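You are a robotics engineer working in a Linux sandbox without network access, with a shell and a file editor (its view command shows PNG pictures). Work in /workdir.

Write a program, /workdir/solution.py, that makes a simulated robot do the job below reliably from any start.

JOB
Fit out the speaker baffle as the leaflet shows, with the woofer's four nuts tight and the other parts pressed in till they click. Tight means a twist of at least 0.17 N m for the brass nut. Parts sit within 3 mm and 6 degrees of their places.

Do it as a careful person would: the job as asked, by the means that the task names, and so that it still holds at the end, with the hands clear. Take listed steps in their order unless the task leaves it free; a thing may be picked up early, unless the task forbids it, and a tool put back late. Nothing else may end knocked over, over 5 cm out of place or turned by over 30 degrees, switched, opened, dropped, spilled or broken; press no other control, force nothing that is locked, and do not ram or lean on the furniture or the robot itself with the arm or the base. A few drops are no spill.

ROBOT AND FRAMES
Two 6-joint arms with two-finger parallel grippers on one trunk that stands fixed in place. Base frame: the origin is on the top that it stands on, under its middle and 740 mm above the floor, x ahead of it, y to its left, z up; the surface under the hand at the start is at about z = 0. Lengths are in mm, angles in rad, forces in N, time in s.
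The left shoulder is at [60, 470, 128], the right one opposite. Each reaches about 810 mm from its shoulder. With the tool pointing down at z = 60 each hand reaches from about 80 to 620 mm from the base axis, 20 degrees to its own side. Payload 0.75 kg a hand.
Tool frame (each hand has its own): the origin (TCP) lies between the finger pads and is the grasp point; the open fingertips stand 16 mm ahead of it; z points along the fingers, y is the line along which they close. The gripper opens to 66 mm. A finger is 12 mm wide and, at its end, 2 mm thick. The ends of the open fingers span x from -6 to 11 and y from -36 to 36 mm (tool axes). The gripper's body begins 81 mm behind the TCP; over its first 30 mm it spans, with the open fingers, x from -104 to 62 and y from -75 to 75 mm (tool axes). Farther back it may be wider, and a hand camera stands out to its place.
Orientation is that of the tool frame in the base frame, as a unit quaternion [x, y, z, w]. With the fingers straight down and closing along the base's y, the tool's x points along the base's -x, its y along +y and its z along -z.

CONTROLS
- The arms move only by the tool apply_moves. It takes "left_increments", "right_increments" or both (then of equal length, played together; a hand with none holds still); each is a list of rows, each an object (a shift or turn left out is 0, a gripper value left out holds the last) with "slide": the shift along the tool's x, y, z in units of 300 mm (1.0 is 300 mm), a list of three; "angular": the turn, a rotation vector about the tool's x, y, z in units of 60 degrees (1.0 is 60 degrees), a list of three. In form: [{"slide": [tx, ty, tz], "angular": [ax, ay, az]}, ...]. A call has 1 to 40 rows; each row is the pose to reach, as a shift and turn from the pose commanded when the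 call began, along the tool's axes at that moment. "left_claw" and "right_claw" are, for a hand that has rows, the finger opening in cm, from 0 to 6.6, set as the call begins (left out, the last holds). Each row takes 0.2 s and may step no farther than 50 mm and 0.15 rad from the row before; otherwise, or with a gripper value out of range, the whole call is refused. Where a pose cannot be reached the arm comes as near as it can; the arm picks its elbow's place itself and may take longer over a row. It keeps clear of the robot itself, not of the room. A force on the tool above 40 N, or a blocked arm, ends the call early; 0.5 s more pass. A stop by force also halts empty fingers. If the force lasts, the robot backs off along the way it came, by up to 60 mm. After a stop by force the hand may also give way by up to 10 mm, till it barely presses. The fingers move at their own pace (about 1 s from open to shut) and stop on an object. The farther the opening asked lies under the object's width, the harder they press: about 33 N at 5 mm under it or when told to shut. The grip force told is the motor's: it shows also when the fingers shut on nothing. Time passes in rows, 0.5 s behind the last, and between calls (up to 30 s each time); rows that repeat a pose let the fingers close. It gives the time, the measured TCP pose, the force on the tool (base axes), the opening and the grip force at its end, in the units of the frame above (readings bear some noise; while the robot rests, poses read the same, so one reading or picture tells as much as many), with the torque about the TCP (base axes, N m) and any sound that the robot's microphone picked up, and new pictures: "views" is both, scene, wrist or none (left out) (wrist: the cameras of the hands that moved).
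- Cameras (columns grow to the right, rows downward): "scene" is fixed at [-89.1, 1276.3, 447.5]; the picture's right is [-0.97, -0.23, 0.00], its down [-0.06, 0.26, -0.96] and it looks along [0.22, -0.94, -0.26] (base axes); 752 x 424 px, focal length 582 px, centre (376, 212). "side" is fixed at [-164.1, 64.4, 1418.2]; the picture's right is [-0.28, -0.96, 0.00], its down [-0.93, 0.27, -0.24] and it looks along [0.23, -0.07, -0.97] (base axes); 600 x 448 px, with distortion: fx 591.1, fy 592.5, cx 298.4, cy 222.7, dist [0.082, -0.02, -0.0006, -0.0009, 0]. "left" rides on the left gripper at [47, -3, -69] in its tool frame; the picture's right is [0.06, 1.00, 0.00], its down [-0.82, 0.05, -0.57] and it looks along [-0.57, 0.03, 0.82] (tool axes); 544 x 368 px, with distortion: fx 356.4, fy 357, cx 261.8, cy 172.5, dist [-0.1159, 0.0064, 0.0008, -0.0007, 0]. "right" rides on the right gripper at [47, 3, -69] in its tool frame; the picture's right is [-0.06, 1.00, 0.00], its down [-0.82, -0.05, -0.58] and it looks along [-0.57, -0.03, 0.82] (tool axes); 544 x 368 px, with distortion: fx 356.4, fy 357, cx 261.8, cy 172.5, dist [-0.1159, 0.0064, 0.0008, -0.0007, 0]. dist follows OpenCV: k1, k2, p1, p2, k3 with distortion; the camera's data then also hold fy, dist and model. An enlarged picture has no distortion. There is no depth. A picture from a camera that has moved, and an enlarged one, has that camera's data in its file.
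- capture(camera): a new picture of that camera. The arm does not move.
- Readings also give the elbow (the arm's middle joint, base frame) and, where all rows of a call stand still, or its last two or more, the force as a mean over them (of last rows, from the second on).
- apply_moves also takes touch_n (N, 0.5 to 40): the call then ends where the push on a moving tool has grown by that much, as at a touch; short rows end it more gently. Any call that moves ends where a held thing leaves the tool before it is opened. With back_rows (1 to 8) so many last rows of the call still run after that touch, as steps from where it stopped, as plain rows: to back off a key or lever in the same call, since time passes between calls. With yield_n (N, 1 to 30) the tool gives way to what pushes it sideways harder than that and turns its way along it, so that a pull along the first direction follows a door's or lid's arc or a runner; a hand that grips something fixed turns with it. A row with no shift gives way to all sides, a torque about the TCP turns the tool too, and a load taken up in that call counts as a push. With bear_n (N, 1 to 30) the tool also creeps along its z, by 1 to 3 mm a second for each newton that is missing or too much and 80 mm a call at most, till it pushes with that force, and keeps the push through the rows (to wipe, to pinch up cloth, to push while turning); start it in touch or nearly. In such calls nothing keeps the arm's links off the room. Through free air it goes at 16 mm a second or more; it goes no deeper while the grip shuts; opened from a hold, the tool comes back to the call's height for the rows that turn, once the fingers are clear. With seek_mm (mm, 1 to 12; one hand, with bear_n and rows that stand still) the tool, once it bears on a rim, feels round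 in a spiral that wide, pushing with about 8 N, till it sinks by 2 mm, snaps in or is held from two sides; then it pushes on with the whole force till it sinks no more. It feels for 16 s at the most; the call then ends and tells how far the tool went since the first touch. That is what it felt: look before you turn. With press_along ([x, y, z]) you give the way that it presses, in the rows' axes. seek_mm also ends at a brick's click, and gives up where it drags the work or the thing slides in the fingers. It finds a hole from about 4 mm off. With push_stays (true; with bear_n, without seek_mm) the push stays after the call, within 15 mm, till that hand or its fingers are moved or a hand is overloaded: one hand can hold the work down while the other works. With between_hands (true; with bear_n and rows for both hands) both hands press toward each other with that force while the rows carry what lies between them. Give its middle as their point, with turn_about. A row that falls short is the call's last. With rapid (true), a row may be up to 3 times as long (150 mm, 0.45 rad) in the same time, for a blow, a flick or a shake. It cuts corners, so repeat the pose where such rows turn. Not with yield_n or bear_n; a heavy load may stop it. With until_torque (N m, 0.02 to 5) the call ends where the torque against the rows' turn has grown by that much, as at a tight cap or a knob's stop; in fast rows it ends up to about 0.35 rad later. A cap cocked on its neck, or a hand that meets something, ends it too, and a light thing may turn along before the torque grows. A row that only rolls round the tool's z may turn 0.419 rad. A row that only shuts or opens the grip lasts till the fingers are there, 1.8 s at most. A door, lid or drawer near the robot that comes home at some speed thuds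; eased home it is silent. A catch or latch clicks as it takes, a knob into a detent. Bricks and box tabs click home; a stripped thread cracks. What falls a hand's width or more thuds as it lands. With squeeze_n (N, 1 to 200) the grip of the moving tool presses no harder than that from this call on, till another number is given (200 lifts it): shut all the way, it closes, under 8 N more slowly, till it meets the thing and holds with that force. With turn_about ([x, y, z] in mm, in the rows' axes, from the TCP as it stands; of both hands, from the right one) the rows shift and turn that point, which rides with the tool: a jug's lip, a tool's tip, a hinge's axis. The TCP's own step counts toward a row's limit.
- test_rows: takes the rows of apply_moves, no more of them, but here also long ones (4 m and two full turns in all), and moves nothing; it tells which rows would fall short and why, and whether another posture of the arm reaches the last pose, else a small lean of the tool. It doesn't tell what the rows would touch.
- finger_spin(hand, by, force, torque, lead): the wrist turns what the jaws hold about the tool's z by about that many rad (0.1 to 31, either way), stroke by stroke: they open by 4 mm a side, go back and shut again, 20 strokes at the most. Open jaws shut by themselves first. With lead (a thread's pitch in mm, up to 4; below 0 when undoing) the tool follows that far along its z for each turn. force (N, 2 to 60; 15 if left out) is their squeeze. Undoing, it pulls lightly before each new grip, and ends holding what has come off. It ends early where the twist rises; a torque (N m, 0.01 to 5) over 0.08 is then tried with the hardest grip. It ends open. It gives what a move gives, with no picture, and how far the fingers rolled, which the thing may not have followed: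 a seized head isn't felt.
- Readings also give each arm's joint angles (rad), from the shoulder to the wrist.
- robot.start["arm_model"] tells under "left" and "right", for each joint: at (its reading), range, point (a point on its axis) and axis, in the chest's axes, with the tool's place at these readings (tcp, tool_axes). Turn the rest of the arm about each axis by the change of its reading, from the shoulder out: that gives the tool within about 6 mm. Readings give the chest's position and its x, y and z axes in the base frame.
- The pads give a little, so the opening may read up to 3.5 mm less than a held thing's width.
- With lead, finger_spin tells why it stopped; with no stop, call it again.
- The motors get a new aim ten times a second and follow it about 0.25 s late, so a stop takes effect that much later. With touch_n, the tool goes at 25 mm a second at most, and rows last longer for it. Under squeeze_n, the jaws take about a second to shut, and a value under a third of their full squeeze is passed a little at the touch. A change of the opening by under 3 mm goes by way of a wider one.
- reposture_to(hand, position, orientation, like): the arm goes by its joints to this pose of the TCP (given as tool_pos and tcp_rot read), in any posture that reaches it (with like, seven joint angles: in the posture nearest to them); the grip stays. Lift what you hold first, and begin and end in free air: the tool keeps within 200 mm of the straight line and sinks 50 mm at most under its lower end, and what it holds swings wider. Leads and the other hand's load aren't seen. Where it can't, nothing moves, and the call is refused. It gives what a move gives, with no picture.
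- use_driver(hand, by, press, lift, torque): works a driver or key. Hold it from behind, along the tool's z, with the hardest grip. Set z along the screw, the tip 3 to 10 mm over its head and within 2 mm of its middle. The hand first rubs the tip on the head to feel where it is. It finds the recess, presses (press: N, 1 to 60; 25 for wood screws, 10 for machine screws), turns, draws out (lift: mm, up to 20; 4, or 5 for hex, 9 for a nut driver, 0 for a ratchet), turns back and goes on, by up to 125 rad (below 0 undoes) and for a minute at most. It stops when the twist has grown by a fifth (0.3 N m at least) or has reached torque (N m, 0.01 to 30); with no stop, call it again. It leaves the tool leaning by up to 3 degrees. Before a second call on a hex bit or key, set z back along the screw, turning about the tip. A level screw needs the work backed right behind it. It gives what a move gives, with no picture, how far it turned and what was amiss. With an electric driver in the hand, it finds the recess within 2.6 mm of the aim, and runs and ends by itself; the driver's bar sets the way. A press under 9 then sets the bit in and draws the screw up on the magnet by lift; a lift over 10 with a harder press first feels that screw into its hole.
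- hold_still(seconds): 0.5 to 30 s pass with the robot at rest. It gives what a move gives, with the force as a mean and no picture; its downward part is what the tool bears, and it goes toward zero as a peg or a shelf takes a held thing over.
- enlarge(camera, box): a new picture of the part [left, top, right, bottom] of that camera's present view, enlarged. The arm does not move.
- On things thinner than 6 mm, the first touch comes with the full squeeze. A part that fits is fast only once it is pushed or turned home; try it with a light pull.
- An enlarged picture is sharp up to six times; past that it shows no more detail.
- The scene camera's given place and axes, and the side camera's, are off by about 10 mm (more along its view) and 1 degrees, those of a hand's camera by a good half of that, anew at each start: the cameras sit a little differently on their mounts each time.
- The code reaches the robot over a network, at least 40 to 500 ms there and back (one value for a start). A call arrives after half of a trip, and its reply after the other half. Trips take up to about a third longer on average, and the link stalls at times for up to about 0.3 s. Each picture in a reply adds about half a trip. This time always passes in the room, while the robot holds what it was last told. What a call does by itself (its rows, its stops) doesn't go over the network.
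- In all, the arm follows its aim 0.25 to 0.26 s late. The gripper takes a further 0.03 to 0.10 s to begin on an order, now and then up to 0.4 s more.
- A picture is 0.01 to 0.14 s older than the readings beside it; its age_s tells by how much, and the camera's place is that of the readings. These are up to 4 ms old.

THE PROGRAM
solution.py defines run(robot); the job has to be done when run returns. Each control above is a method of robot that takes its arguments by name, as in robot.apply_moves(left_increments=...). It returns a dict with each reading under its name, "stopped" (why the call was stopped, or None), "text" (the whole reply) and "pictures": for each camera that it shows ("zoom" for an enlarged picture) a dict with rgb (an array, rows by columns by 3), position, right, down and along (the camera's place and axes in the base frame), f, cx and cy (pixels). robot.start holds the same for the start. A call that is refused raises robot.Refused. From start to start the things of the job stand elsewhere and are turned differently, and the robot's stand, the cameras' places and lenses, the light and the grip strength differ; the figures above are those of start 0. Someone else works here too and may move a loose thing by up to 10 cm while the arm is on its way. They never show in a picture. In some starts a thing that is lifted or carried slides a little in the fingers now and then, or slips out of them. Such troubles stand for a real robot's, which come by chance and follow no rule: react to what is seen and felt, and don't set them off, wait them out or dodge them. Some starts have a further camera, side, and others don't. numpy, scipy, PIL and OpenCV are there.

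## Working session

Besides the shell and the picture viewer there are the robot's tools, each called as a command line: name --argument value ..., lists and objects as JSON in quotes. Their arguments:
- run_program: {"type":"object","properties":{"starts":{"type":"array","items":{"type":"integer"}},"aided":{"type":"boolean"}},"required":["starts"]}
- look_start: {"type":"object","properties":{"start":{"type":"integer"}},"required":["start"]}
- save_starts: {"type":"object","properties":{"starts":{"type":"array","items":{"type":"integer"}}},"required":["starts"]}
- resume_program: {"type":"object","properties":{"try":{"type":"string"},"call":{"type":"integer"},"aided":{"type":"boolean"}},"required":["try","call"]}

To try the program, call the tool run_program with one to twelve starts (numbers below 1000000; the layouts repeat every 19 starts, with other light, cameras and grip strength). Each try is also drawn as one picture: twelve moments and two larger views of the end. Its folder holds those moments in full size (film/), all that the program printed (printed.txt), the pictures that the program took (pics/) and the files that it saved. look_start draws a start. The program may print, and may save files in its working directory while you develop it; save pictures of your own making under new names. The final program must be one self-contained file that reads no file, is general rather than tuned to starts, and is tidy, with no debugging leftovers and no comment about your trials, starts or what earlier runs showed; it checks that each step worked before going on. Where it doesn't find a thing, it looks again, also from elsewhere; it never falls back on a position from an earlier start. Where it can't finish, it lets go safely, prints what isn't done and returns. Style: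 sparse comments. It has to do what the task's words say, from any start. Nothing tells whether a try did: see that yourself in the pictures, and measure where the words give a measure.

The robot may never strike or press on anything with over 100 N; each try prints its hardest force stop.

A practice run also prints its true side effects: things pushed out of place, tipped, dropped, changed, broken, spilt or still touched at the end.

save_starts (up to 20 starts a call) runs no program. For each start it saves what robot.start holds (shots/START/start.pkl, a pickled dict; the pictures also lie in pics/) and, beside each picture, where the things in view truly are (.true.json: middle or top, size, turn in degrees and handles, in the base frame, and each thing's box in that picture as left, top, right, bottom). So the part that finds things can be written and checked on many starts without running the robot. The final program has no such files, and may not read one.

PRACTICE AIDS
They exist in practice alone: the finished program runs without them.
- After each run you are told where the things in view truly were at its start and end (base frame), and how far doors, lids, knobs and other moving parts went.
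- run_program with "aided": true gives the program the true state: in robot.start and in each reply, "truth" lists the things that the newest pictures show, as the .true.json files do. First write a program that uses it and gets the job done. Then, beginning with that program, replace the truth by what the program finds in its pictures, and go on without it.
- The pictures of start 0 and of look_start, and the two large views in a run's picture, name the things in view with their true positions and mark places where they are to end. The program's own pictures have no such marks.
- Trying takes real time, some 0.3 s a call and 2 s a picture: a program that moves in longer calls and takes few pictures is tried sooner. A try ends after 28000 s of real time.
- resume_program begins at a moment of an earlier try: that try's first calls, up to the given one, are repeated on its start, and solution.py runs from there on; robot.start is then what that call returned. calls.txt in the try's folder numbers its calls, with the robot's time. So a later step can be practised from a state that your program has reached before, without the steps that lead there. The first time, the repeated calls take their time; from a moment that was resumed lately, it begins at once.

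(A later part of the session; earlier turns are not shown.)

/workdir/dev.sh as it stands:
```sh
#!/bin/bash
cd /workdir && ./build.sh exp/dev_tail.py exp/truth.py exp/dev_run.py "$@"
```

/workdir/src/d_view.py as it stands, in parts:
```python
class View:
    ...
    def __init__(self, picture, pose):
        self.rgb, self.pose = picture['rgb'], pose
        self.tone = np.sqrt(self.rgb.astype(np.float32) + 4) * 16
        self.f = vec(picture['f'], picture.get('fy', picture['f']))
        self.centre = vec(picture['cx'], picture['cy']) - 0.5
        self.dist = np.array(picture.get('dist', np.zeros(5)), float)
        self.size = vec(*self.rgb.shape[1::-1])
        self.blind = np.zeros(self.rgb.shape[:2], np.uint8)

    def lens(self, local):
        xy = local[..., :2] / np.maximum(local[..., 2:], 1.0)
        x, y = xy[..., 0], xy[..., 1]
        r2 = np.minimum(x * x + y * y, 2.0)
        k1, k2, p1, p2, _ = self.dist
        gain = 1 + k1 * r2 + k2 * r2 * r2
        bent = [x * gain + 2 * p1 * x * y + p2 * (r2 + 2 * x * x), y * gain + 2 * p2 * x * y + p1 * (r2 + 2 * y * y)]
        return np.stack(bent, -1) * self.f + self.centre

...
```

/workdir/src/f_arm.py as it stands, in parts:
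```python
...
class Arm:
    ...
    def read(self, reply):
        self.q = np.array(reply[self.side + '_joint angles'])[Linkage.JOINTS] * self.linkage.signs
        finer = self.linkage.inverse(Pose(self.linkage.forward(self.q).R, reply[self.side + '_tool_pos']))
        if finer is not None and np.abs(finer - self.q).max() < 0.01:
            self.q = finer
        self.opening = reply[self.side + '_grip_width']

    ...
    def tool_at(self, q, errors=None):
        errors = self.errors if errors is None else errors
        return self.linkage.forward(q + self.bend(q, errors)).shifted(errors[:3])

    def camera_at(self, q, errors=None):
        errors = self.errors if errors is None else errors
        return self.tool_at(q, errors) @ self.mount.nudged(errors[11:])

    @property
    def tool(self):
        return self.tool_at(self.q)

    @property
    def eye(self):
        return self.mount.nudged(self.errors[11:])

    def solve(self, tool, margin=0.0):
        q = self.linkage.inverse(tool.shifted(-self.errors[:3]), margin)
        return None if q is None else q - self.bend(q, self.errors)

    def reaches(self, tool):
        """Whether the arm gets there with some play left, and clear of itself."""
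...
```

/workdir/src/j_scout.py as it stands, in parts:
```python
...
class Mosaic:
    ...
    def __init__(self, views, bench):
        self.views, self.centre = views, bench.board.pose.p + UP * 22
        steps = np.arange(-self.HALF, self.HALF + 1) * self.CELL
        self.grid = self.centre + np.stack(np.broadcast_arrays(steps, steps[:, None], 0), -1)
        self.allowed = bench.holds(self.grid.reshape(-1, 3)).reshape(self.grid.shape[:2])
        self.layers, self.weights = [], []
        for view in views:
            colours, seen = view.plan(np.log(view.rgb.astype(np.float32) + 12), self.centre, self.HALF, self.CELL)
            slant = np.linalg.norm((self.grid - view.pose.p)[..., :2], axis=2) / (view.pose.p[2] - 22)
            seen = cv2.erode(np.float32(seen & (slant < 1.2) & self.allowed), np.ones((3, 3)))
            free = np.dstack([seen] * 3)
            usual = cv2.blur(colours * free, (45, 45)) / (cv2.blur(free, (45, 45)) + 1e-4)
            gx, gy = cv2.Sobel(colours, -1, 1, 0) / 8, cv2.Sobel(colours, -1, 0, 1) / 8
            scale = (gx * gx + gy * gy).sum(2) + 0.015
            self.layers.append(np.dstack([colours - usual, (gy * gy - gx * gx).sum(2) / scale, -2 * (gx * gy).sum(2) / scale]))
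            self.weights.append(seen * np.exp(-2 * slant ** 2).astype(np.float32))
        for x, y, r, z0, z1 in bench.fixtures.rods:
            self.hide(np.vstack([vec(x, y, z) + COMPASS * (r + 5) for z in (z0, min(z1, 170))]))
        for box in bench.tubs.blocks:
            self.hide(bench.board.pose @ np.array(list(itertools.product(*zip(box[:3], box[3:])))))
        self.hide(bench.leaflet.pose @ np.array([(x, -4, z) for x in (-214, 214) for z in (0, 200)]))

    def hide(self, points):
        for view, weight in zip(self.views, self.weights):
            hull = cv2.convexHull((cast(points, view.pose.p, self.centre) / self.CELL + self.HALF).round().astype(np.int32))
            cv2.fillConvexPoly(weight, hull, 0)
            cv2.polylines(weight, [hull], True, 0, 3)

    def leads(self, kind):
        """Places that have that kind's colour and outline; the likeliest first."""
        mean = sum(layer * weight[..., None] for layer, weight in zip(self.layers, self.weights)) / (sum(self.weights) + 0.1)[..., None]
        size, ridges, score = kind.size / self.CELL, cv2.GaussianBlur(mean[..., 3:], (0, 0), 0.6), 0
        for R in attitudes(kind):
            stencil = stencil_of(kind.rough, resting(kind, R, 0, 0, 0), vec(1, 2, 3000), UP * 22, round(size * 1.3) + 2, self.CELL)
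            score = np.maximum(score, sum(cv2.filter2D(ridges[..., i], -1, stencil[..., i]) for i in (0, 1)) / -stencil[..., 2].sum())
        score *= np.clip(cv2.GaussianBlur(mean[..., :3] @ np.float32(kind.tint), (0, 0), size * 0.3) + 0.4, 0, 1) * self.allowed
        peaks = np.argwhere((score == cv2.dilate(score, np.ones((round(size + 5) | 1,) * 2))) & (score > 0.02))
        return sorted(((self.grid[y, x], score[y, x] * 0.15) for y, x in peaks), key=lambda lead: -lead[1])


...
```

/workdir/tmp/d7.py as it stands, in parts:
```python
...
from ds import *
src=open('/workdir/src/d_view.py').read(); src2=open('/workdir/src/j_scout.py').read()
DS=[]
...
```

```bash
cd /workdir && python3 - <<'E'
p='src/d_view.py'; s=open(p).read()
s=s.replace("""        self.tone = np.sqrt(self.rgb.astype(np.float32) + 4) * 16
""","")
s=s.replace("""    def lens(self, local):""","""    @property
    @functools.lru_cache(4)
    def tone(self):
        return np.sqrt(self.rgb.astype(np.float32) + 4) * 16

    def lens(self, local):""")
open(p,'w').write(s)
p='src/j_scout.py'; s=open(p).read()
s=s.replace("""            self.layers.append(np.dstack([colours - usual, (gy * gy - gx * gx).sum(2) / scale, -2 * (gx * gy).sum(2) / scale]))
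            self.weights.append(seen * np.exp(-2 * slant ** 2).astype(np.float32))
""","""            layer = np.dstack([colours - usual, (gy * gy - gx * gx).sum(2) / scale, -2 * (gx * gy).sum(2) / scale, seen])
            self.layers.append((seen > 0, (layer * np.exp(-2 * slant ** 2)[..., None])[seen > 0].astype(np.float16)))
            self.masks.append(np.uint8(seen))
""")
s=s.replace("self.layers, self.weights = [], []","self.layers, self.masks = [], []")
s=s.replace("""        for view, weight in zip(self.views, self.weights):
""","""        for view, mask in zip(self.views, self.masks):
""").replace("cv2.fillConvexPoly(weight, hull, 0)","cv2.fillConvexPoly(mask, hull, 0)").replace("cv2.polylines(weight, [hull]","cv2.polylines(mask, [hull]")
s=s.replace("""        mean = sum(layer * weight[..., None] for layer, weight in zip(self.layers, self.weights)) / (sum(self.weights) + 0.1)[..., None]
""","""        total = np.zeros((*self.allowed.shape, 6), np.float32)
        for (seen, layer), mask in zip(self.layers, self.masks):
            total[seen] += layer * mask[seen][:, None]
        mean = total[..., :5] / (total[..., 5:] + 0.1)
""")
open(p,'w').write(s)
E
./dev.sh; cat >> tmp/mem.py <<'E'
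E
python3 -m cProfile -o /tmp/prof tmp/mem.py; python3 - <<'E'
import pstats; pstats.Stats('/tmp/prof').sort_stats('cumtime').print_stats(32)
E
```

```text
1918 solution.py
before 115
peak MB 237 cpu 113.75160064800001 []
Tue Dec 22 03:53:28 2026    /tmp/prof

         18472713 function calls (18453367 primitive calls) in 111.825 seconds

   Ordered by: cumulative time
   List reduced from 2862 to 32 due to restriction <32>

   ncalls  tottime  percall  cumtime  percall filename:lineno(function)
    528/1    0.009    0.000  111.830  111.830 {built-in method builtins.exec}
        1    0.000    0.000  111.830  111.830 tmp/mem.py:1(<module>)
        1    0.005    0.005  110.516  110.516 /workdir/solution.py:1433(survey)
        1    0.003    0.003   52.633   52.633 /workdir/solution.py:1392(identify)
    11319    0.421    0.000   49.120    0.004 {built-in method builtins.sum}
       77    0.068    0.001   40.182    0.522 /workdir/solution.py:377(slide)
     9696    0.100    0.000   37.423    0.004 /workdir/solution.py:385(<genexpr>)
       51    0.035    0.001   37.409    0.734 /workdir/solution.py:1348(match)
     7027   27.022    0.004   27.022    0.004 {matchTemplate}
     1170    2.194    0.002   21.004    0.018 /workdir/solution.py:320(fit)
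        2    0.415    0.208   19.757    9.879 /workdir/solution.py:1186(coverage)
        1    0.001    0.001   17.894   17.894 /workdir/solution.py:1312(find_baffle)
       24    0.008    0.000   13.669    0.570 /workdir/solution.py:1301(spot_baffle)
       10    0.907    0.091   12.766    1.277 /workdir/solution.py:1276(leads)
     2261    0.196    0.000   12.332    0.005 /workdir/solution.py:1176(stations)
     6504    0.075    0.000   11.890    0.002 /workdir/solution.py:980(clearance)
        2    0.001    0.001   11.455    5.728 /workdir/solution.py:1337(place_of)
     1203    0.009    0.000   11.014    0.009 /workdir/solution.py:1285(<genexpr>)
      802   11.005    0.014   11.005    0.014 {filter2D}
     7428    0.794    0.000   10.666    0.001 /workdir/solution.py:366(stencil_of)
    10997    1.590    0.000    9.216    0.001 /workdir/solution.py:137(outline)
     3569    0.401    0.000    7.823    0.002 /workdir/solution.py:287(edges)
        4    0.001    0.000    7.777    1.944 /workdir/solution.py:1165(shoot)
    31741    0.360    0.000    7.664    0.000 /workdir/solution.py:72(minus)
   480583    6.630    0.000    6.630    0.000 {method 'reduce' of 'numpy.ufunc' objects}
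    32164    1.880    0.000    6.445    0.000 /workdir/solution.py:41(rotvec_of)
    16762    0.753    0.000    6.212    0.000 /workdir/solution.py:621(bend)
    19006    2.217    0.000    5.948    0.000 /workdir/solution.py:172(distance)
     3546    1.872    0.001    5.548    0.002 /workdir/solution.py:306(steps)
    21641    4.034    0.000    5.537    0.000 /workdir/solution.py:153(hides)
       76    0.001    0.000    5.433    0.071 /workdir/solution.py:662(call)
       76    0.001    0.000    5.432    0.071 /workdir/solution.py:1867(f)
```

run_program --starts '[20,21,22,24,26,29,31,33,34,35]' --aided true

```text
start 20: the program ran to its end; ended at 1355 s after 713 calls; force stops 11, the hardest at 54 N; side effects: none; picture: runs/012_start20/film.png
truly, at the start (base frame, mm): speaker baffle middle [315.0, 30.0, 29.0], turned -90.0 degrees; woofer middle [375.0, 295.0, 38.0], turned -86.0 degrees; brass nut middle [477.0, 150.0, 11.0], turned -87.0 degrees; brass nut middle [196.0, 389.0, 10.0], turned -9.0 degrees; brass nut middle [316.0, 465.0, 9.0], turned -83.0 degrees; brass nut middle [288.0, 390.0, 18.0], turned -157.0 degrees; tweeter middle [413.0, -265.0, 25.0], turned -90.0 degrees; port tube middle [393.0, -338.0, 42.0], turned -83.0 degrees; crossover board middle [342.0, -190.0, 22.0], turned -90.0 degrees; large coil middle [342.0, -260.0, 20.0], turned -90.0 degrees; small coil middle [273.0, -368.0, 9.0], turned -168.0 degrees; large capacitor middle [237.0, -440.0, 17.0], turned 165.0 degrees; small capacitor middle [166.0, -366.0, 13.0], turned -60.0 degrees; resistor middle [182.0, -324.0, 6.0], turned -66.0 degrees; speaker board middle [330.0, 30.0, 5.0], turned -90.0 degrees; speaker leaflet middle [599.0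, 50.0, 133.0], turned -91.0 degrees
truly, at the end (base frame, mm): speaker baffle middle [313.0, 32.0, 29.0], turned -92.0 degrees; woofer middle [316.0, 114.0, 62.0], turned -92.0 degrees; brass nut middle [264.0, 169.0, 44.0], turned 36.0 degrees; brass nut middle [261.0, 63.0, 44.0], turned -109.0 degrees; brass nut middle [370.0, 166.0, 44.0], turned -157.0 degrees; brass nut middle [367.0, 60.0, 44.0], turned -64.0 degrees; tweeter middle [301.0, -1.0, 39.0], turned -68.0 degrees; port tube middle [372.0, -11.0, 52.0], turned 59.0 degrees; crossover board middle [310.0, -87.0, 46.0], turned -91.0 degrees; large coil middle [374.0, -88.0, 56.0], turned -79.0 degrees; small coil middle [328.0, -87.0, 54.0], turned 137.0 degrees; large capacitor middle [292.0, -87.0, 62.0], turned -164.0 degrees; small capacitor middle [262.0, -86.0, 58.0], turned -66.0 degrees; resistor middle [235.0, -85.0, 52.0], turned -91.0 degrees; red t-shirt middle [538.0, 518.0, 50.0]; blue t-shirt middle [545.0, -464.0, 60.0]
No click was heard from: large coil.

start 21: the program ran to its end; ended at 1331 s after 609 calls; force stops 1, the hardest at 40 N; side effects: none; picture: runs/012_start21/film.png
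truly, at the start (base frame, mm): speaker baffle middle [265.0, 30.0, 29.0], turned -90.0 degrees; woofer middle [325.0, 295.0, 38.0], turned -86.0 degrees; brass nut middle [128.0, 54.0, 9.0], turned 87.0 degrees; brass nut middle [269.0, 431.0, 9.0], turned -26.0 degrees; brass nut middle [84.0, 348.0, 9.0], turned 20.0 degrees; brass nut middle [230.0, 386.0, 18.0], turned -118.0 degrees; tweeter middle [363.0, -265.0, 25.0], turned -90.0 degrees; port tube middle [315.0, -325.0, 42.0], turned -90.0 degrees; crossover board middle [292.0, -190.0, 22.0], turned -90.0 degrees; large coil middle [238.0, -364.0, 16.0], turned 42.0 degrees; small coil middle [253.0, -257.0, 18.0], turned -128.0 degrees; large capacitor middle [435.0, -135.0, 11.0], turned 91.0 degrees; small capacitor middle [10.0, -306.0, 13.0], turned 118.0 degrees; resistor middle [162.0, -369.0, 6.0], turned -152.0 degrees; speaker board middle [280.0, 30.0, 5.0], turned -90.0 degrees; speaker leaflet middle [556.0, -5.0, 133.0], turned -90.0 degrees
truly, at the end (base frame, mm): speaker baffle middle [260.0, 34.0, 29.0], turned -90.0 degrees; woofer middle [261.0, 117.0, 62.0], turned -90.0 degrees; brass nut middle [208.0, 169.0, 44.0], turned 46.0 degrees; brass nut middle [314.0, 169.0, 44.0], turned 38.0 degrees; brass nut middle [207.0, 63.0, 44.0], turned -8.0 degrees; brass nut middle [313.0, 63.0, 44.0], turned -177.0 degrees; tweeter middle [248.0, 0.0, 39.0], turned -61.0 degrees; port tube middle [320.0, -8.0, 52.0], turned -123.0 degrees; crossover board middle [260.0, -85.0, 46.0], turned -90.0 degrees; large coil middle [324.0, -85.0, 56.0], turned 76.0 degrees; small coil middle [278.0, -85.0, 54.0], turned -140.0 degrees; large capacitor middle [435.0, -135.0, 11.0], turned 91.0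 degrees; small capacitor middle [10.0, -306.0, 13.0], turned 118.0 degrees; resistor middle [162.0, -369.0, 6.0], turned -152.0 degrees; blue t-shirt middle [495.0, -464.0, 60.0]; red t-shirt middle [488.0, 518.0, 50.0]
Stopped, because there is no way to grasp the resistor. Not done: resistor, small capacitor, large capacitor.

start 22: the program ran to its end; ended at 1444 s after 671 calls; force stops 4, the hardest at 52 N; side effects: none; picture: runs/012_start22/film.png
truly, at the start (base frame, mm): speaker baffle middle [265.0, 180.0, 29.0], turned -90.0 degrees; woofer middle [325.0, 445.0, 38.0], turned -86.0 degrees; brass nut middle [197.0, 478.0, 18.0], turned -2.0 degrees; brass nut middle [65.0, 607.0, 9.0], turned 178.0 degrees; brass nut middle [389.0, 272.0, 18.0], turned -170.0 degrees; brass nut middle [247.0, 555.0, 18.0], turned 121.0 degrees; tweeter middle [363.0, -115.0, 25.0], turned -90.0 degrees; port tube middle [33.0, -198.0, 33.0], turned -130.0 degrees; crossover board middle [292.0, -40.0, 22.0], turned -90.0 degrees; large coil middle [250.0, -314.0, 11.0], turned 149.0 degrees; small coil middle [302.0, -135.0, 18.0], turned -127.0 degrees; large capacitor middle [245.0, -168.0, 26.0], turned -90.0 degrees; small capacitor middle [192.0, -226.0, 13.0], turned -140.0 degrees; resistor middle [303.0, -184.0, 17.0], turned 159.0 degrees; speaker leaflet middle [534.0, 215.0, 133.0], turned -93.0 degrees; speaker board middle [280.0, 180.0, 5.0], turned -90.0 degrees
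truly, at the end (base frame, mm): speaker baffle middle [264.0, 183.0, 29.0], turned -91.0 degrees; woofer middle [264.0, 265.0, 62.0], turned 179.0 degrees; brass nut middle [212.0, 318.0, 44.0], turned -60.0 degrees; brass nut middle [318.0, 317.0, 44.0], turned 62.0 degrees; brass nut middle [317.0, 211.0, 44.0], turned -78.0 degrees; brass nut middle [211.0, 212.0, 44.0], turned 0.0 degrees; tweeter middle [251.0, 149.0, 39.0], turned -66.0 degrees; port tube middle [323.0, 140.0, 52.0], turned 154.0 degrees; crossover board middle [262.0, 64.0, 46.0], turned -90.0 degrees; large coil middle [326.0, 63.0, 56.0], turned 178.0 degrees; small coil middle [280.0, 64.0, 55.0], turned -136.0 degrees; large capacitor middle [243.0, 64.0, 62.0], turned -116.0 degrees; small capacitor middle [214.0, 64.0, 58.0], turned -162.0 degrees; resistor middle [187.0, 64.0, 52.0], turned -90.0 degrees; blue t-shirt middle [495.0, -314.0, 60.0]; laundry tub middle [485.0, -313.0, 40.0], turned -90.0 degrees
No click was heard from: large coil.

start 24: the program ran to its end; ended at 1310 s after 674 calls; force stops 5, the hardest at 58 N; side effects: none; picture: runs/012_start24/film.png
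truly, at the start (base frame, mm): speaker baffle middle [315.0, 80.0, 29.0], turned -90.0 degrees; woofer middle [375.0, 345.0, 38.0], turned -86.0 degrees; brass nut middle [469.0, 70.0, 9.0], turned 68.0 degrees; brass nut middle [213.0, 373.0, 18.0], turned 145.0 degrees; brass nut middle [220.0, 521.0, 9.0], turned 46.0 degrees; brass nut middle [224.0, 477.0, 9.0], turned 4.0 degrees; tweeter middle [413.0, -215.0, 25.0], turned -90.0 degrees; port tube middle [118.0, -317.0, 19.0], turned -83.0 degrees; crossover board middle [342.0, -140.0, 22.0], turned -90.0 degrees; large coil middle [305.0, -207.0, 20.0], turned 167.0 degrees; small coil middle [252.0, -269.0, 18.0], turned 70.0 degrees; large capacitor middle [259.0, -321.0, 17.0], turned 151.0 degrees; small capacitor middle [258.0, -362.0, 13.0], turned -154.0 degrees; resistor middle [227.0, -203.0, 17.0], turned -87.0 degrees; speaker board middle [330.0, 80.0, 5.0], turned -90.0 degrees; speaker leaflet middle [595.0, 80.0, 133.0], turned -90.0 degrees
truly, at the end (base frame, mm): speaker baffle middle [317.0, 81.0, 29.0], turned -91.0 degrees; woofer middle [320.0, 162.0, 62.0], turned -91.0 degrees; brass nut middle [371.0, 108.0, 44.0], turned 5.0 degrees; brass nut middle [267.0, 217.0, 44.0], turned 106.0 degrees; brass nut middle [373.0, 214.0, 44.0], turned -39.0 degrees; brass nut middle [265.0, 111.0, 44.0], turned -35.0 degrees; tweeter middle [305.0, 47.0, 39.0], turned -58.0 degrees; port tube middle [376.0, 37.0, 52.0], turned -73.0 degrees; crossover board middle [315.0, -38.0, 46.0], turned -91.0 degrees; large coil middle [379.0, -40.0, 56.0], turned 177.0 degrees; small coil middle [333.0, -39.0, 55.0], turned 50.0 degrees; large capacitor middle [296.0, -38.0, 62.0], turned 125.0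 degrees; small capacitor middle [267.0, -37.0, 58.0], turned -168.0 degrees; resistor middle [240.0, -37.0, 52.0], turned -91.0 degrees; blue t-shirt middle [545.0, -414.0, 60.0]; laundry tub middle [535.0, -413.0, 40.0], turned -90.0 degrees
No click was heard from: large coil.

start 26: the program ran to its end; ended at 1050 s after 476 calls; force stops 0; side effects: none; picture: runs/012_start26/film.png
truly, at the start (base frame, mm): speaker baffle middle [315.0, -20.0, 29.0], turned -90.0 degrees; woofer middle [375.0, 245.0, 38.0], turned -86.0 degrees; brass nut middle [467.0, 30.0, 9.0], turned 39.0 degrees; brass nut middle [172.0, 261.0, 9.0], turned -127.0 degrees; brass nut middle [146.0, 317.0, 9.0], turned -111.0 degrees; brass nut middle [313.0, 389.0, 9.0], turned -134.0 degrees; tweeter middle [413.0, -315.0, 25.0], turned -90.0 degrees; port tube middle [223.0, -478.0, 18.0], turned -172.0 degrees; crossover board middle [342.0, -240.0, 22.0], turned -90.0 degrees; large coil middle [338.0, -351.0, 20.0], turned -123.0 degrees; small coil middle [286.0, -414.0, 13.0], turned -167.0 degrees; large capacitor middle [399.0, -383.0, 26.0], turned 17.0 degrees; small capacitor middle [213.0, -355.0, 22.0], turned 162.0 degrees; resistor middle [165.0, -126.0, 8.0], turned -161.0 degrees; speaker board middle [330.0, -20.0, 5.0], turned -90.0 degrees; speaker leaflet middle [602.0, -13.0, 133.0], turned -90.0 degrees
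truly, at the end (base frame, mm): speaker baffle middle [312.0, -16.0, 29.0], turned -89.0 degrees; woofer middle [311.0, 66.0, 62.0], turned -89.0 degrees; brass nut middle [365.0, 14.0, 44.0], turned -33.0 degrees; brass nut middle [258.0, 119.0, 44.0], turned -163.0 degrees; brass nut middle [259.0, 13.0, 44.0], turned -146.0 degrees; brass nut middle [364.0, 120.0, 44.0], turned -155.0 degrees; tweeter middle [413.0, -315.0, 25.0], turned -90.0 degrees; port tube middle [223.0, -478.0, 18.0], turned -172.0 degrees; crossover board middle [342.0, -240.0, 22.0], turned -90.0 degrees; large coil middle [338.0, -351.0, 20.0], turned -123.0 degrees; small coil middle [286.0, -415.0, 13.0], turned -166.0 degrees; large capacitor middle [399.0, -383.0, 26.0], turned 17.0 degrees; small capacitor middle [213.0, -355.0, 22.0], turned 162.0 degrees; resistor middle [165.0, -126.0, 8.0], turned -161.0 degrees; blue t-shirt middle [545.0, -514.0, 60.0]; red t-shirt middle [538.0, 468.0, 50.0]
Stopped, because the right hand fell short. Not done: port tube, tweeter, crossover board, large coil, small coil, resistor, small capacitor, large capacitor.

start 29: the program ran to its end; ended at 1762 s after 801 calls; force stops 14, the hardest at 54 N; side effects: none; picture: runs/012_start29/film.png
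truly, at the start (base frame, mm): speaker baffle middle [315.0, -220.0, 29.0], turned -90.0 degrees; woofer middle [375.0, 45.0, 38.0], turned -86.0 degrees; brass nut middle [94.0, 135.0, 9.0], turned -93.0 degrees; brass nut middle [302.0, 211.0, 9.0], turned 164.0 degrees; brass nut middle [206.0, 70.0, 18.0], turned -179.0 degrees; brass nut middle [225.0, 175.0, 9.0], turned 173.0 degrees; tweeter middle [413.0, -515.0, 25.0], turned -90.0 degrees; port tube middle [365.0, -575.0, 42.0], turned -90.0 degrees; crossover board middle [369.0, -430.0, 22.0], turned 86.0 degrees; large coil middle [342.0, -510.0, 20.0], turned -90.0 degrees; small coil middle [93.0, -579.0, 9.0], turned -117.0 degrees; large capacitor middle [241.0, -581.0, 26.0], turned -70.0 degrees; small capacitor middle [218.0, -647.0, 13.0], turned -109.0 degrees; resistor middle [288.0, -626.0, 8.0], turned 71.0 degrees; red t-shirt middle [538.0, 268.0, 50.0]; speaker board middle [330.0, -220.0, 5.0], turned -90.0 degrees
truly, at the end (base frame, mm): speaker baffle middle [315.0, -219.0, 29.0], turned -90.0 degrees; woofer middle [315.0, -137.0, 62.0], turned -90.0 degrees; brass nut middle [262.0, -190.0, 44.0], turned -157.0 degrees; brass nut middle [368.0, -84.0, 44.0], turned 43.0 degrees; brass nut middle [262.0, -84.0, 44.0], turned 144.0 degrees; brass nut middle [368.0, -190.0, 44.0], turned 114.0 degrees; tweeter middle [303.0, -253.0, 39.0], turned -35.0 degrees; port tube middle [375.0, -261.0, 52.0], turned 18.0 degrees; crossover board middle [314.0, -338.0, 46.0], turned -90.0 degrees; large coil middle [378.0, -338.0, 56.0], turned -62.0 degrees; small coil middle [332.0, -338.0, 54.0], turned -39.0 degrees; large capacitor middle [295.0, -338.0, 63.0], turned -5.0 degrees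; small capacitor middle [266.0, -338.0, 62.0], turned -24.0 degrees; resistor middle [239.0, -338.0, 52.0], turned -90.0 degrees; speaker board middle [331.0, -219.0, 5.0], turned -90.0 degrees; red t-shirt middle [538.0, 268.0, 50.0]
No click was heard from: resistor.

start 31: the program ran to its end; ended at 1709 s after 805 calls; force stops 0; side effects: none; picture: runs/012_start31/film.png
truly, at the start (base frame, mm): speaker baffle middle [265.0, -170.0, 29.0], turned -90.0 degrees; woofer middle [325.0, 95.0, 38.0], turned -86.0 degrees; brass nut middle [210.0, 30.0, 18.0], turned -90.0 degrees; brass nut middle [178.0, 185.0, 18.0], turned -75.0 degrees; brass nut middle [235.0, 234.0, 9.0], turned 20.0 degrees; brass nut middle [71.0, 181.0, 9.0], turned -145.0 degrees; tweeter middle [363.0, -465.0, 25.0], turned -90.0 degrees; port tube middle [317.0, -543.0, 42.0], turned -1.0 degrees; crossover board middle [292.0, -390.0, 22.0], turned -90.0 degrees; large coil middle [292.0, -460.0, 20.0], turned -90.0 degrees; small coil middle [102.0, -613.0, 9.0], turned -62.0 degrees; large capacitor middle [220.0, -578.0, 17.0], turned 175.0 degrees; small capacitor middle [208.0, -635.0, 13.0], turned -27.0 degrees; resistor middle [232.0, -525.0, 17.0], turned -180.0 degrees; red t-shirt middle [488.0, 318.0, 50.0]; laundry tub middle [485.0, 323.0, 40.0], turned -90.0 degrees
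truly, at the end (base frame, mm): speaker baffle middle [265.0, -168.0, 29.0], turned -91.0 degrees; woofer middle [266.0, -85.0, 62.0], turned -91.0 degrees; brass nut middle [213.0, -32.0, 44.0], turned -118.0 degrees; brass nut middle [318.0, -139.0, 44.0], turned -38.0 degrees; brass nut middle [319.0, -33.0, 44.0], turned -19.0 degrees; brass nut middle [212.0, -138.0, 44.0], turned -125.0 degrees; tweeter middle [252.0, -202.0, 39.0], turned -40.0 degrees; port tube middle [324.0, -210.0, 52.0], turned -76.0 degrees; crossover board middle [263.0, -287.0, 46.0], turned -91.0 degrees; large coil middle [327.0, -288.0, 56.0], turned -65.0 degrees; small coil middle [281.0, -287.0, 54.0], turned 42.0 degrees; large capacitor middle [244.0, -287.0, 62.0], turned -117.0 degrees; small capacitor middle [215.0, -286.0, 59.0], turned 47.0 degrees; resistor middle [188.0, -285.0, 52.0], turned -92.0 degrees; red t-shirt middle [488.0, 318.0, 50.0]; laundry tub middle [485.0, 323.0, 40.0], turned -90.0 degrees
The baffle is fitted out.

start 33: the program ran to its end; ended at 1226 s after 648 calls; force stops 6, the hardest at 47 N; side effects: none; picture: runs/012_start33/film.png
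truly, at the start (base frame, mm): speaker baffle middle [315.0, -20.0, 29.0], turned -90.0 degrees; woofer middle [375.0, 245.0, 38.0], turned -86.0 degrees; brass nut middle [440.0, -12.0, 18.0], turned -16.0 degrees; brass nut middle [172.0, 348.0, 9.0], turned -122.0 degrees; brass nut middle [341.0, 342.0, 18.0], turned 60.0 degrees; brass nut middle [215.0, 380.0, 9.0], turned -3.0 degrees; tweeter middle [413.0, -315.0, 25.0], turned -90.0 degrees; port tube middle [284.0, -464.0, 33.0], turned 100.0 degrees; crossover board middle [342.0, -240.0, 22.0], turned -90.0 degrees; large coil middle [342.0, -310.0, 20.0], turned -90.0 degrees; small coil middle [156.0, -9.0, 9.0], turned -135.0 degrees; large capacitor middle [335.0, -373.0, 26.0], turned 77.0 degrees; small capacitor middle [464.0, -183.0, 13.0], turned -63.0 degrees; resistor middle [231.0, -404.0, 15.0], turned -141.0 degrees; speaker board middle [330.0, -20.0, 5.0], turned -90.0 degrees; blue t-shirt middle [545.0, -514.0, 60.0]
truly, at the end (base frame, mm): speaker baffle middle [309.0, -17.0, 29.0], turned -89.0 degrees; woofer middle [308.0, 64.0, 62.0], turned -89.0 degrees; brass nut middle [255.0, 117.0, 44.0], turned -84.0 degrees; brass nut middle [256.0, 11.0, 44.0], turned 176.0 degrees; brass nut middle [362.0, 12.0, 44.0], turned 9.0 degrees; brass nut middle [361.0, 118.0, 44.0], turned -29.0 degrees; tweeter middle [298.0, -52.0, 39.0], turned -51.0 degrees; port tube middle [370.0, -59.0, 52.0], turned 147.0 degrees; crossover board middle [311.0, -136.0, 46.0], turned -89.0 degrees; large coil middle [375.0, -136.0, 56.0], turned -63.0 degrees; small coil middle [329.0, -136.0, 54.0], turned 174.0 degrees; large capacitor middle [292.0, -137.0, 62.0], turned 164.0 degrees;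 small capacitor middle [263.0, -137.0, 58.0], turned 169.0 degrees; resistor middle [236.0, -137.0, 54.0], turned -89.0 degrees; red t-shirt middle [538.0, 468.0, 50.0]; blue t-shirt middle [545.0, -514.0, 60.0]
No click was heard from: large coil.

start 34: the program ran to its end; ended at 620 s after 374 calls; force stops 1, the hardest at 40 N; side effects: none; picture: runs/012_start34/film.png
truly, at the start (base frame, mm): speaker baffle middle [315.0, -220.0, 29.0], turned -90.0 degrees; woofer middle [346.0, 86.0, 38.0], turned -2.0 degrees; brass nut middle [452.0, -65.0, 18.0], turned 116.0 degrees; brass nut middle [219.0, 92.0, 18.0], turned -170.0 degrees; brass nut middle [278.0, 249.0, 9.0], turned 98.0 degrees; brass nut middle [128.0, 115.0, 9.0], turned 157.0 degrees; tweeter middle [462.0, -331.0, 23.0], turned -12.0 degrees; port tube middle [305.0, -618.0, 33.0], turned 11.0 degrees; crossover board middle [342.0, -440.0, 22.0], turned -90.0 degrees; large coil middle [344.0, -530.0, 20.0], turned -145.0 degrees; small coil middle [278.0, -505.0, 18.0], turned -90.0 degrees; large capacitor middle [216.0, -628.0, 17.0], turned -10.0 degrees; small capacitor middle [474.0, -417.0, 8.0], turned -84.0 degrees; resistor middle [161.0, -600.0, 8.0], turned 101.0 degrees; red t-shirt middle [538.0, 268.0, 50.0]; speaker board middle [330.0, -220.0, 5.0], turned -90.0 degrees
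truly, at the end (base frame, mm): speaker baffle middle [315.0, -220.0, 29.0], turned -90.0 degrees; woofer middle [365.0, 92.0, 38.0], turned -10.0 degrees; brass nut middle [452.0, -65.0, 18.0], turned 116.0 degrees; brass nut middle [219.0, 92.0, 18.0], turned -170.0 degrees; brass nut middle [278.0, 249.0, 9.0], turned 98.0 degrees; brass nut middle [128.0, 115.0, 9.0], turned 157.0 degrees; tweeter middle [462.0, -331.0, 23.0], turned -12.0 degrees; port tube middle [305.0, -618.0, 33.0], turned 11.0 degrees; crossover board middle [342.0, -440.0, 22.0], turned -90.0 degrees; large coil middle [344.0, -530.0, 20.0], turned -145.0 degrees; small coil middle [278.0, -505.0, 18.0], turned -90.0 degrees; large capacitor middle [216.0, -628.0, 17.0], turned -10.0 degrees; small capacitor middle [474.0, -417.0, 8.0], turned -84.0 degrees; resistor middle [161.0, -600.0, 8.0], turned 101.0 degrees; speaker board middle [330.0, -220.0, 5.0], turned -90.0 degrees; red t-shirt middle [538.0, 268.0, 50.0]
Stopped, because the right hand was stopped. Not done: woofer, brass nut, brass nut, brass nut, brass nut, port tube, tweeter, crossover board, large coil, small coil, resistor, small capacitor, large capacitor.

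start 35: the program ran to its end; ended at 1285 s after 631 calls; force stops 8, the hardest at 55 N; side effects: none; picture: runs/012_start35/film.png
truly, at the start (base frame, mm): speaker baffle middle [315.0, 180.0, 29.0], turned -90.0 degrees; woofer middle [375.0, 445.0, 38.0], turned -86.0 degrees; brass nut middle [350.0, 556.0, 18.0], turned 152.0 degrees; brass nut middle [129.0, 78.0, 9.0], turned -6.0 degrees; brass nut middle [478.0, 281.0, 9.0], turned -130.0 degrees; brass nut middle [253.0, 492.0, 18.0], turned -87.0 degrees; tweeter middle [463.0, 66.0, 23.0], turned -95.0 degrees; port tube middle [126.0, -177.0, 33.0], turned -105.0 degrees; crossover board middle [342.0, -40.0, 22.0], turned -90.0 degrees; large coil middle [342.0, -110.0, 20.0], turned -90.0 degrees; small coil middle [272.0, -263.0, 9.0], turned -92.0 degrees; large capacitor middle [262.0, -225.0, 11.0], turned -177.0 degrees; small capacitor middle [289.0, -155.0, 22.0], turned 160.0 degrees; resistor middle [334.0, -166.0, 17.0], turned -154.0 degrees; speaker board middle [330.0, 180.0, 5.0], turned -90.0 degrees; speaker leaflet middle [610.0, 160.0, 133.0], turned -90.0 degrees
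truly, at the end (base frame, mm): speaker baffle middle [310.0, 182.0, 29.0], turned -90.0 degrees; woofer middle [309.0, 263.0, 62.0], turned -90.0 degrees; brass nut middle [362.0, 317.0, 44.0], turned -151.0 degrees; brass nut middle [257.0, 210.0, 44.0], turned -25.0 degrees; brass nut middle [363.0, 211.0, 44.0], turned -42.0 degrees; tweeter middle [298.0, 148.0, 39.0], turned -140.0 degrees; port tube middle [370.0, 140.0, 52.0], turned -69.0 degrees; crossover board middle [311.0, 63.0, 46.0], turned -89.0 degrees; large coil middle [375.0, 63.0, 56.0], turned -75.0 degrees; small coil middle [329.0, 63.0, 54.0], turned -119.0 degrees; large capacitor middle [292.0, 62.0, 63.0], turned 102.0 degrees; small capacitor middle [263.0, 62.0, 63.0], turned 151.0 degrees; resistor middle [236.0, 62.0, 52.0], turned -89.0 degrees; speaker board middle [330.0, 180.0, 5.0], turned -90.0 degrees; blue t-shirt middle [545.0, -314.0, 60.0]; laundry tub middle [535.0, -313.0, 40.0], turned -90.0 degrees
No click was heard from: small coil.
```

```bash
cd /workdir; ls; ls runs/ | tail -30; wc -l src/*.py; tail -5 tmp/mon.txt
```

```text
__pycache__
build.sh
dev.py
dev.sh
exp
lib.py
mont.py
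pics
runs
shots
solution.py
src
src_old
start0
tmp
tools_m.py
010_start14
010_start15
010_start16
010_start18
010_start2
010_start5
010_start7
010_start9
011_start20
011_start21
011_start22
011_start24
011_start26
011_start28
011_start29
011_start31
011_start33
011_start34
011_start35
011_start36
012_start20
012_start21
012_start22
012_start24
012_start26
012_start29
012_start31
012_start33
012_start34
012_start35
   91 src/a_math.py
   88 src/b_shape.py
   47 src/c_kin.py
  184 src/d_view.py
  142 src/e_kinds.py
  325 src/f_arm.py
  129 src/g_bench.py
  121 src/h_plan.py
  105 src/i_hands.py
  222 src/j_scout.py
  302 src/k_fit.py
   96 src/l_job.py
 1852 total
bash: line 166: setsid: command not found
```

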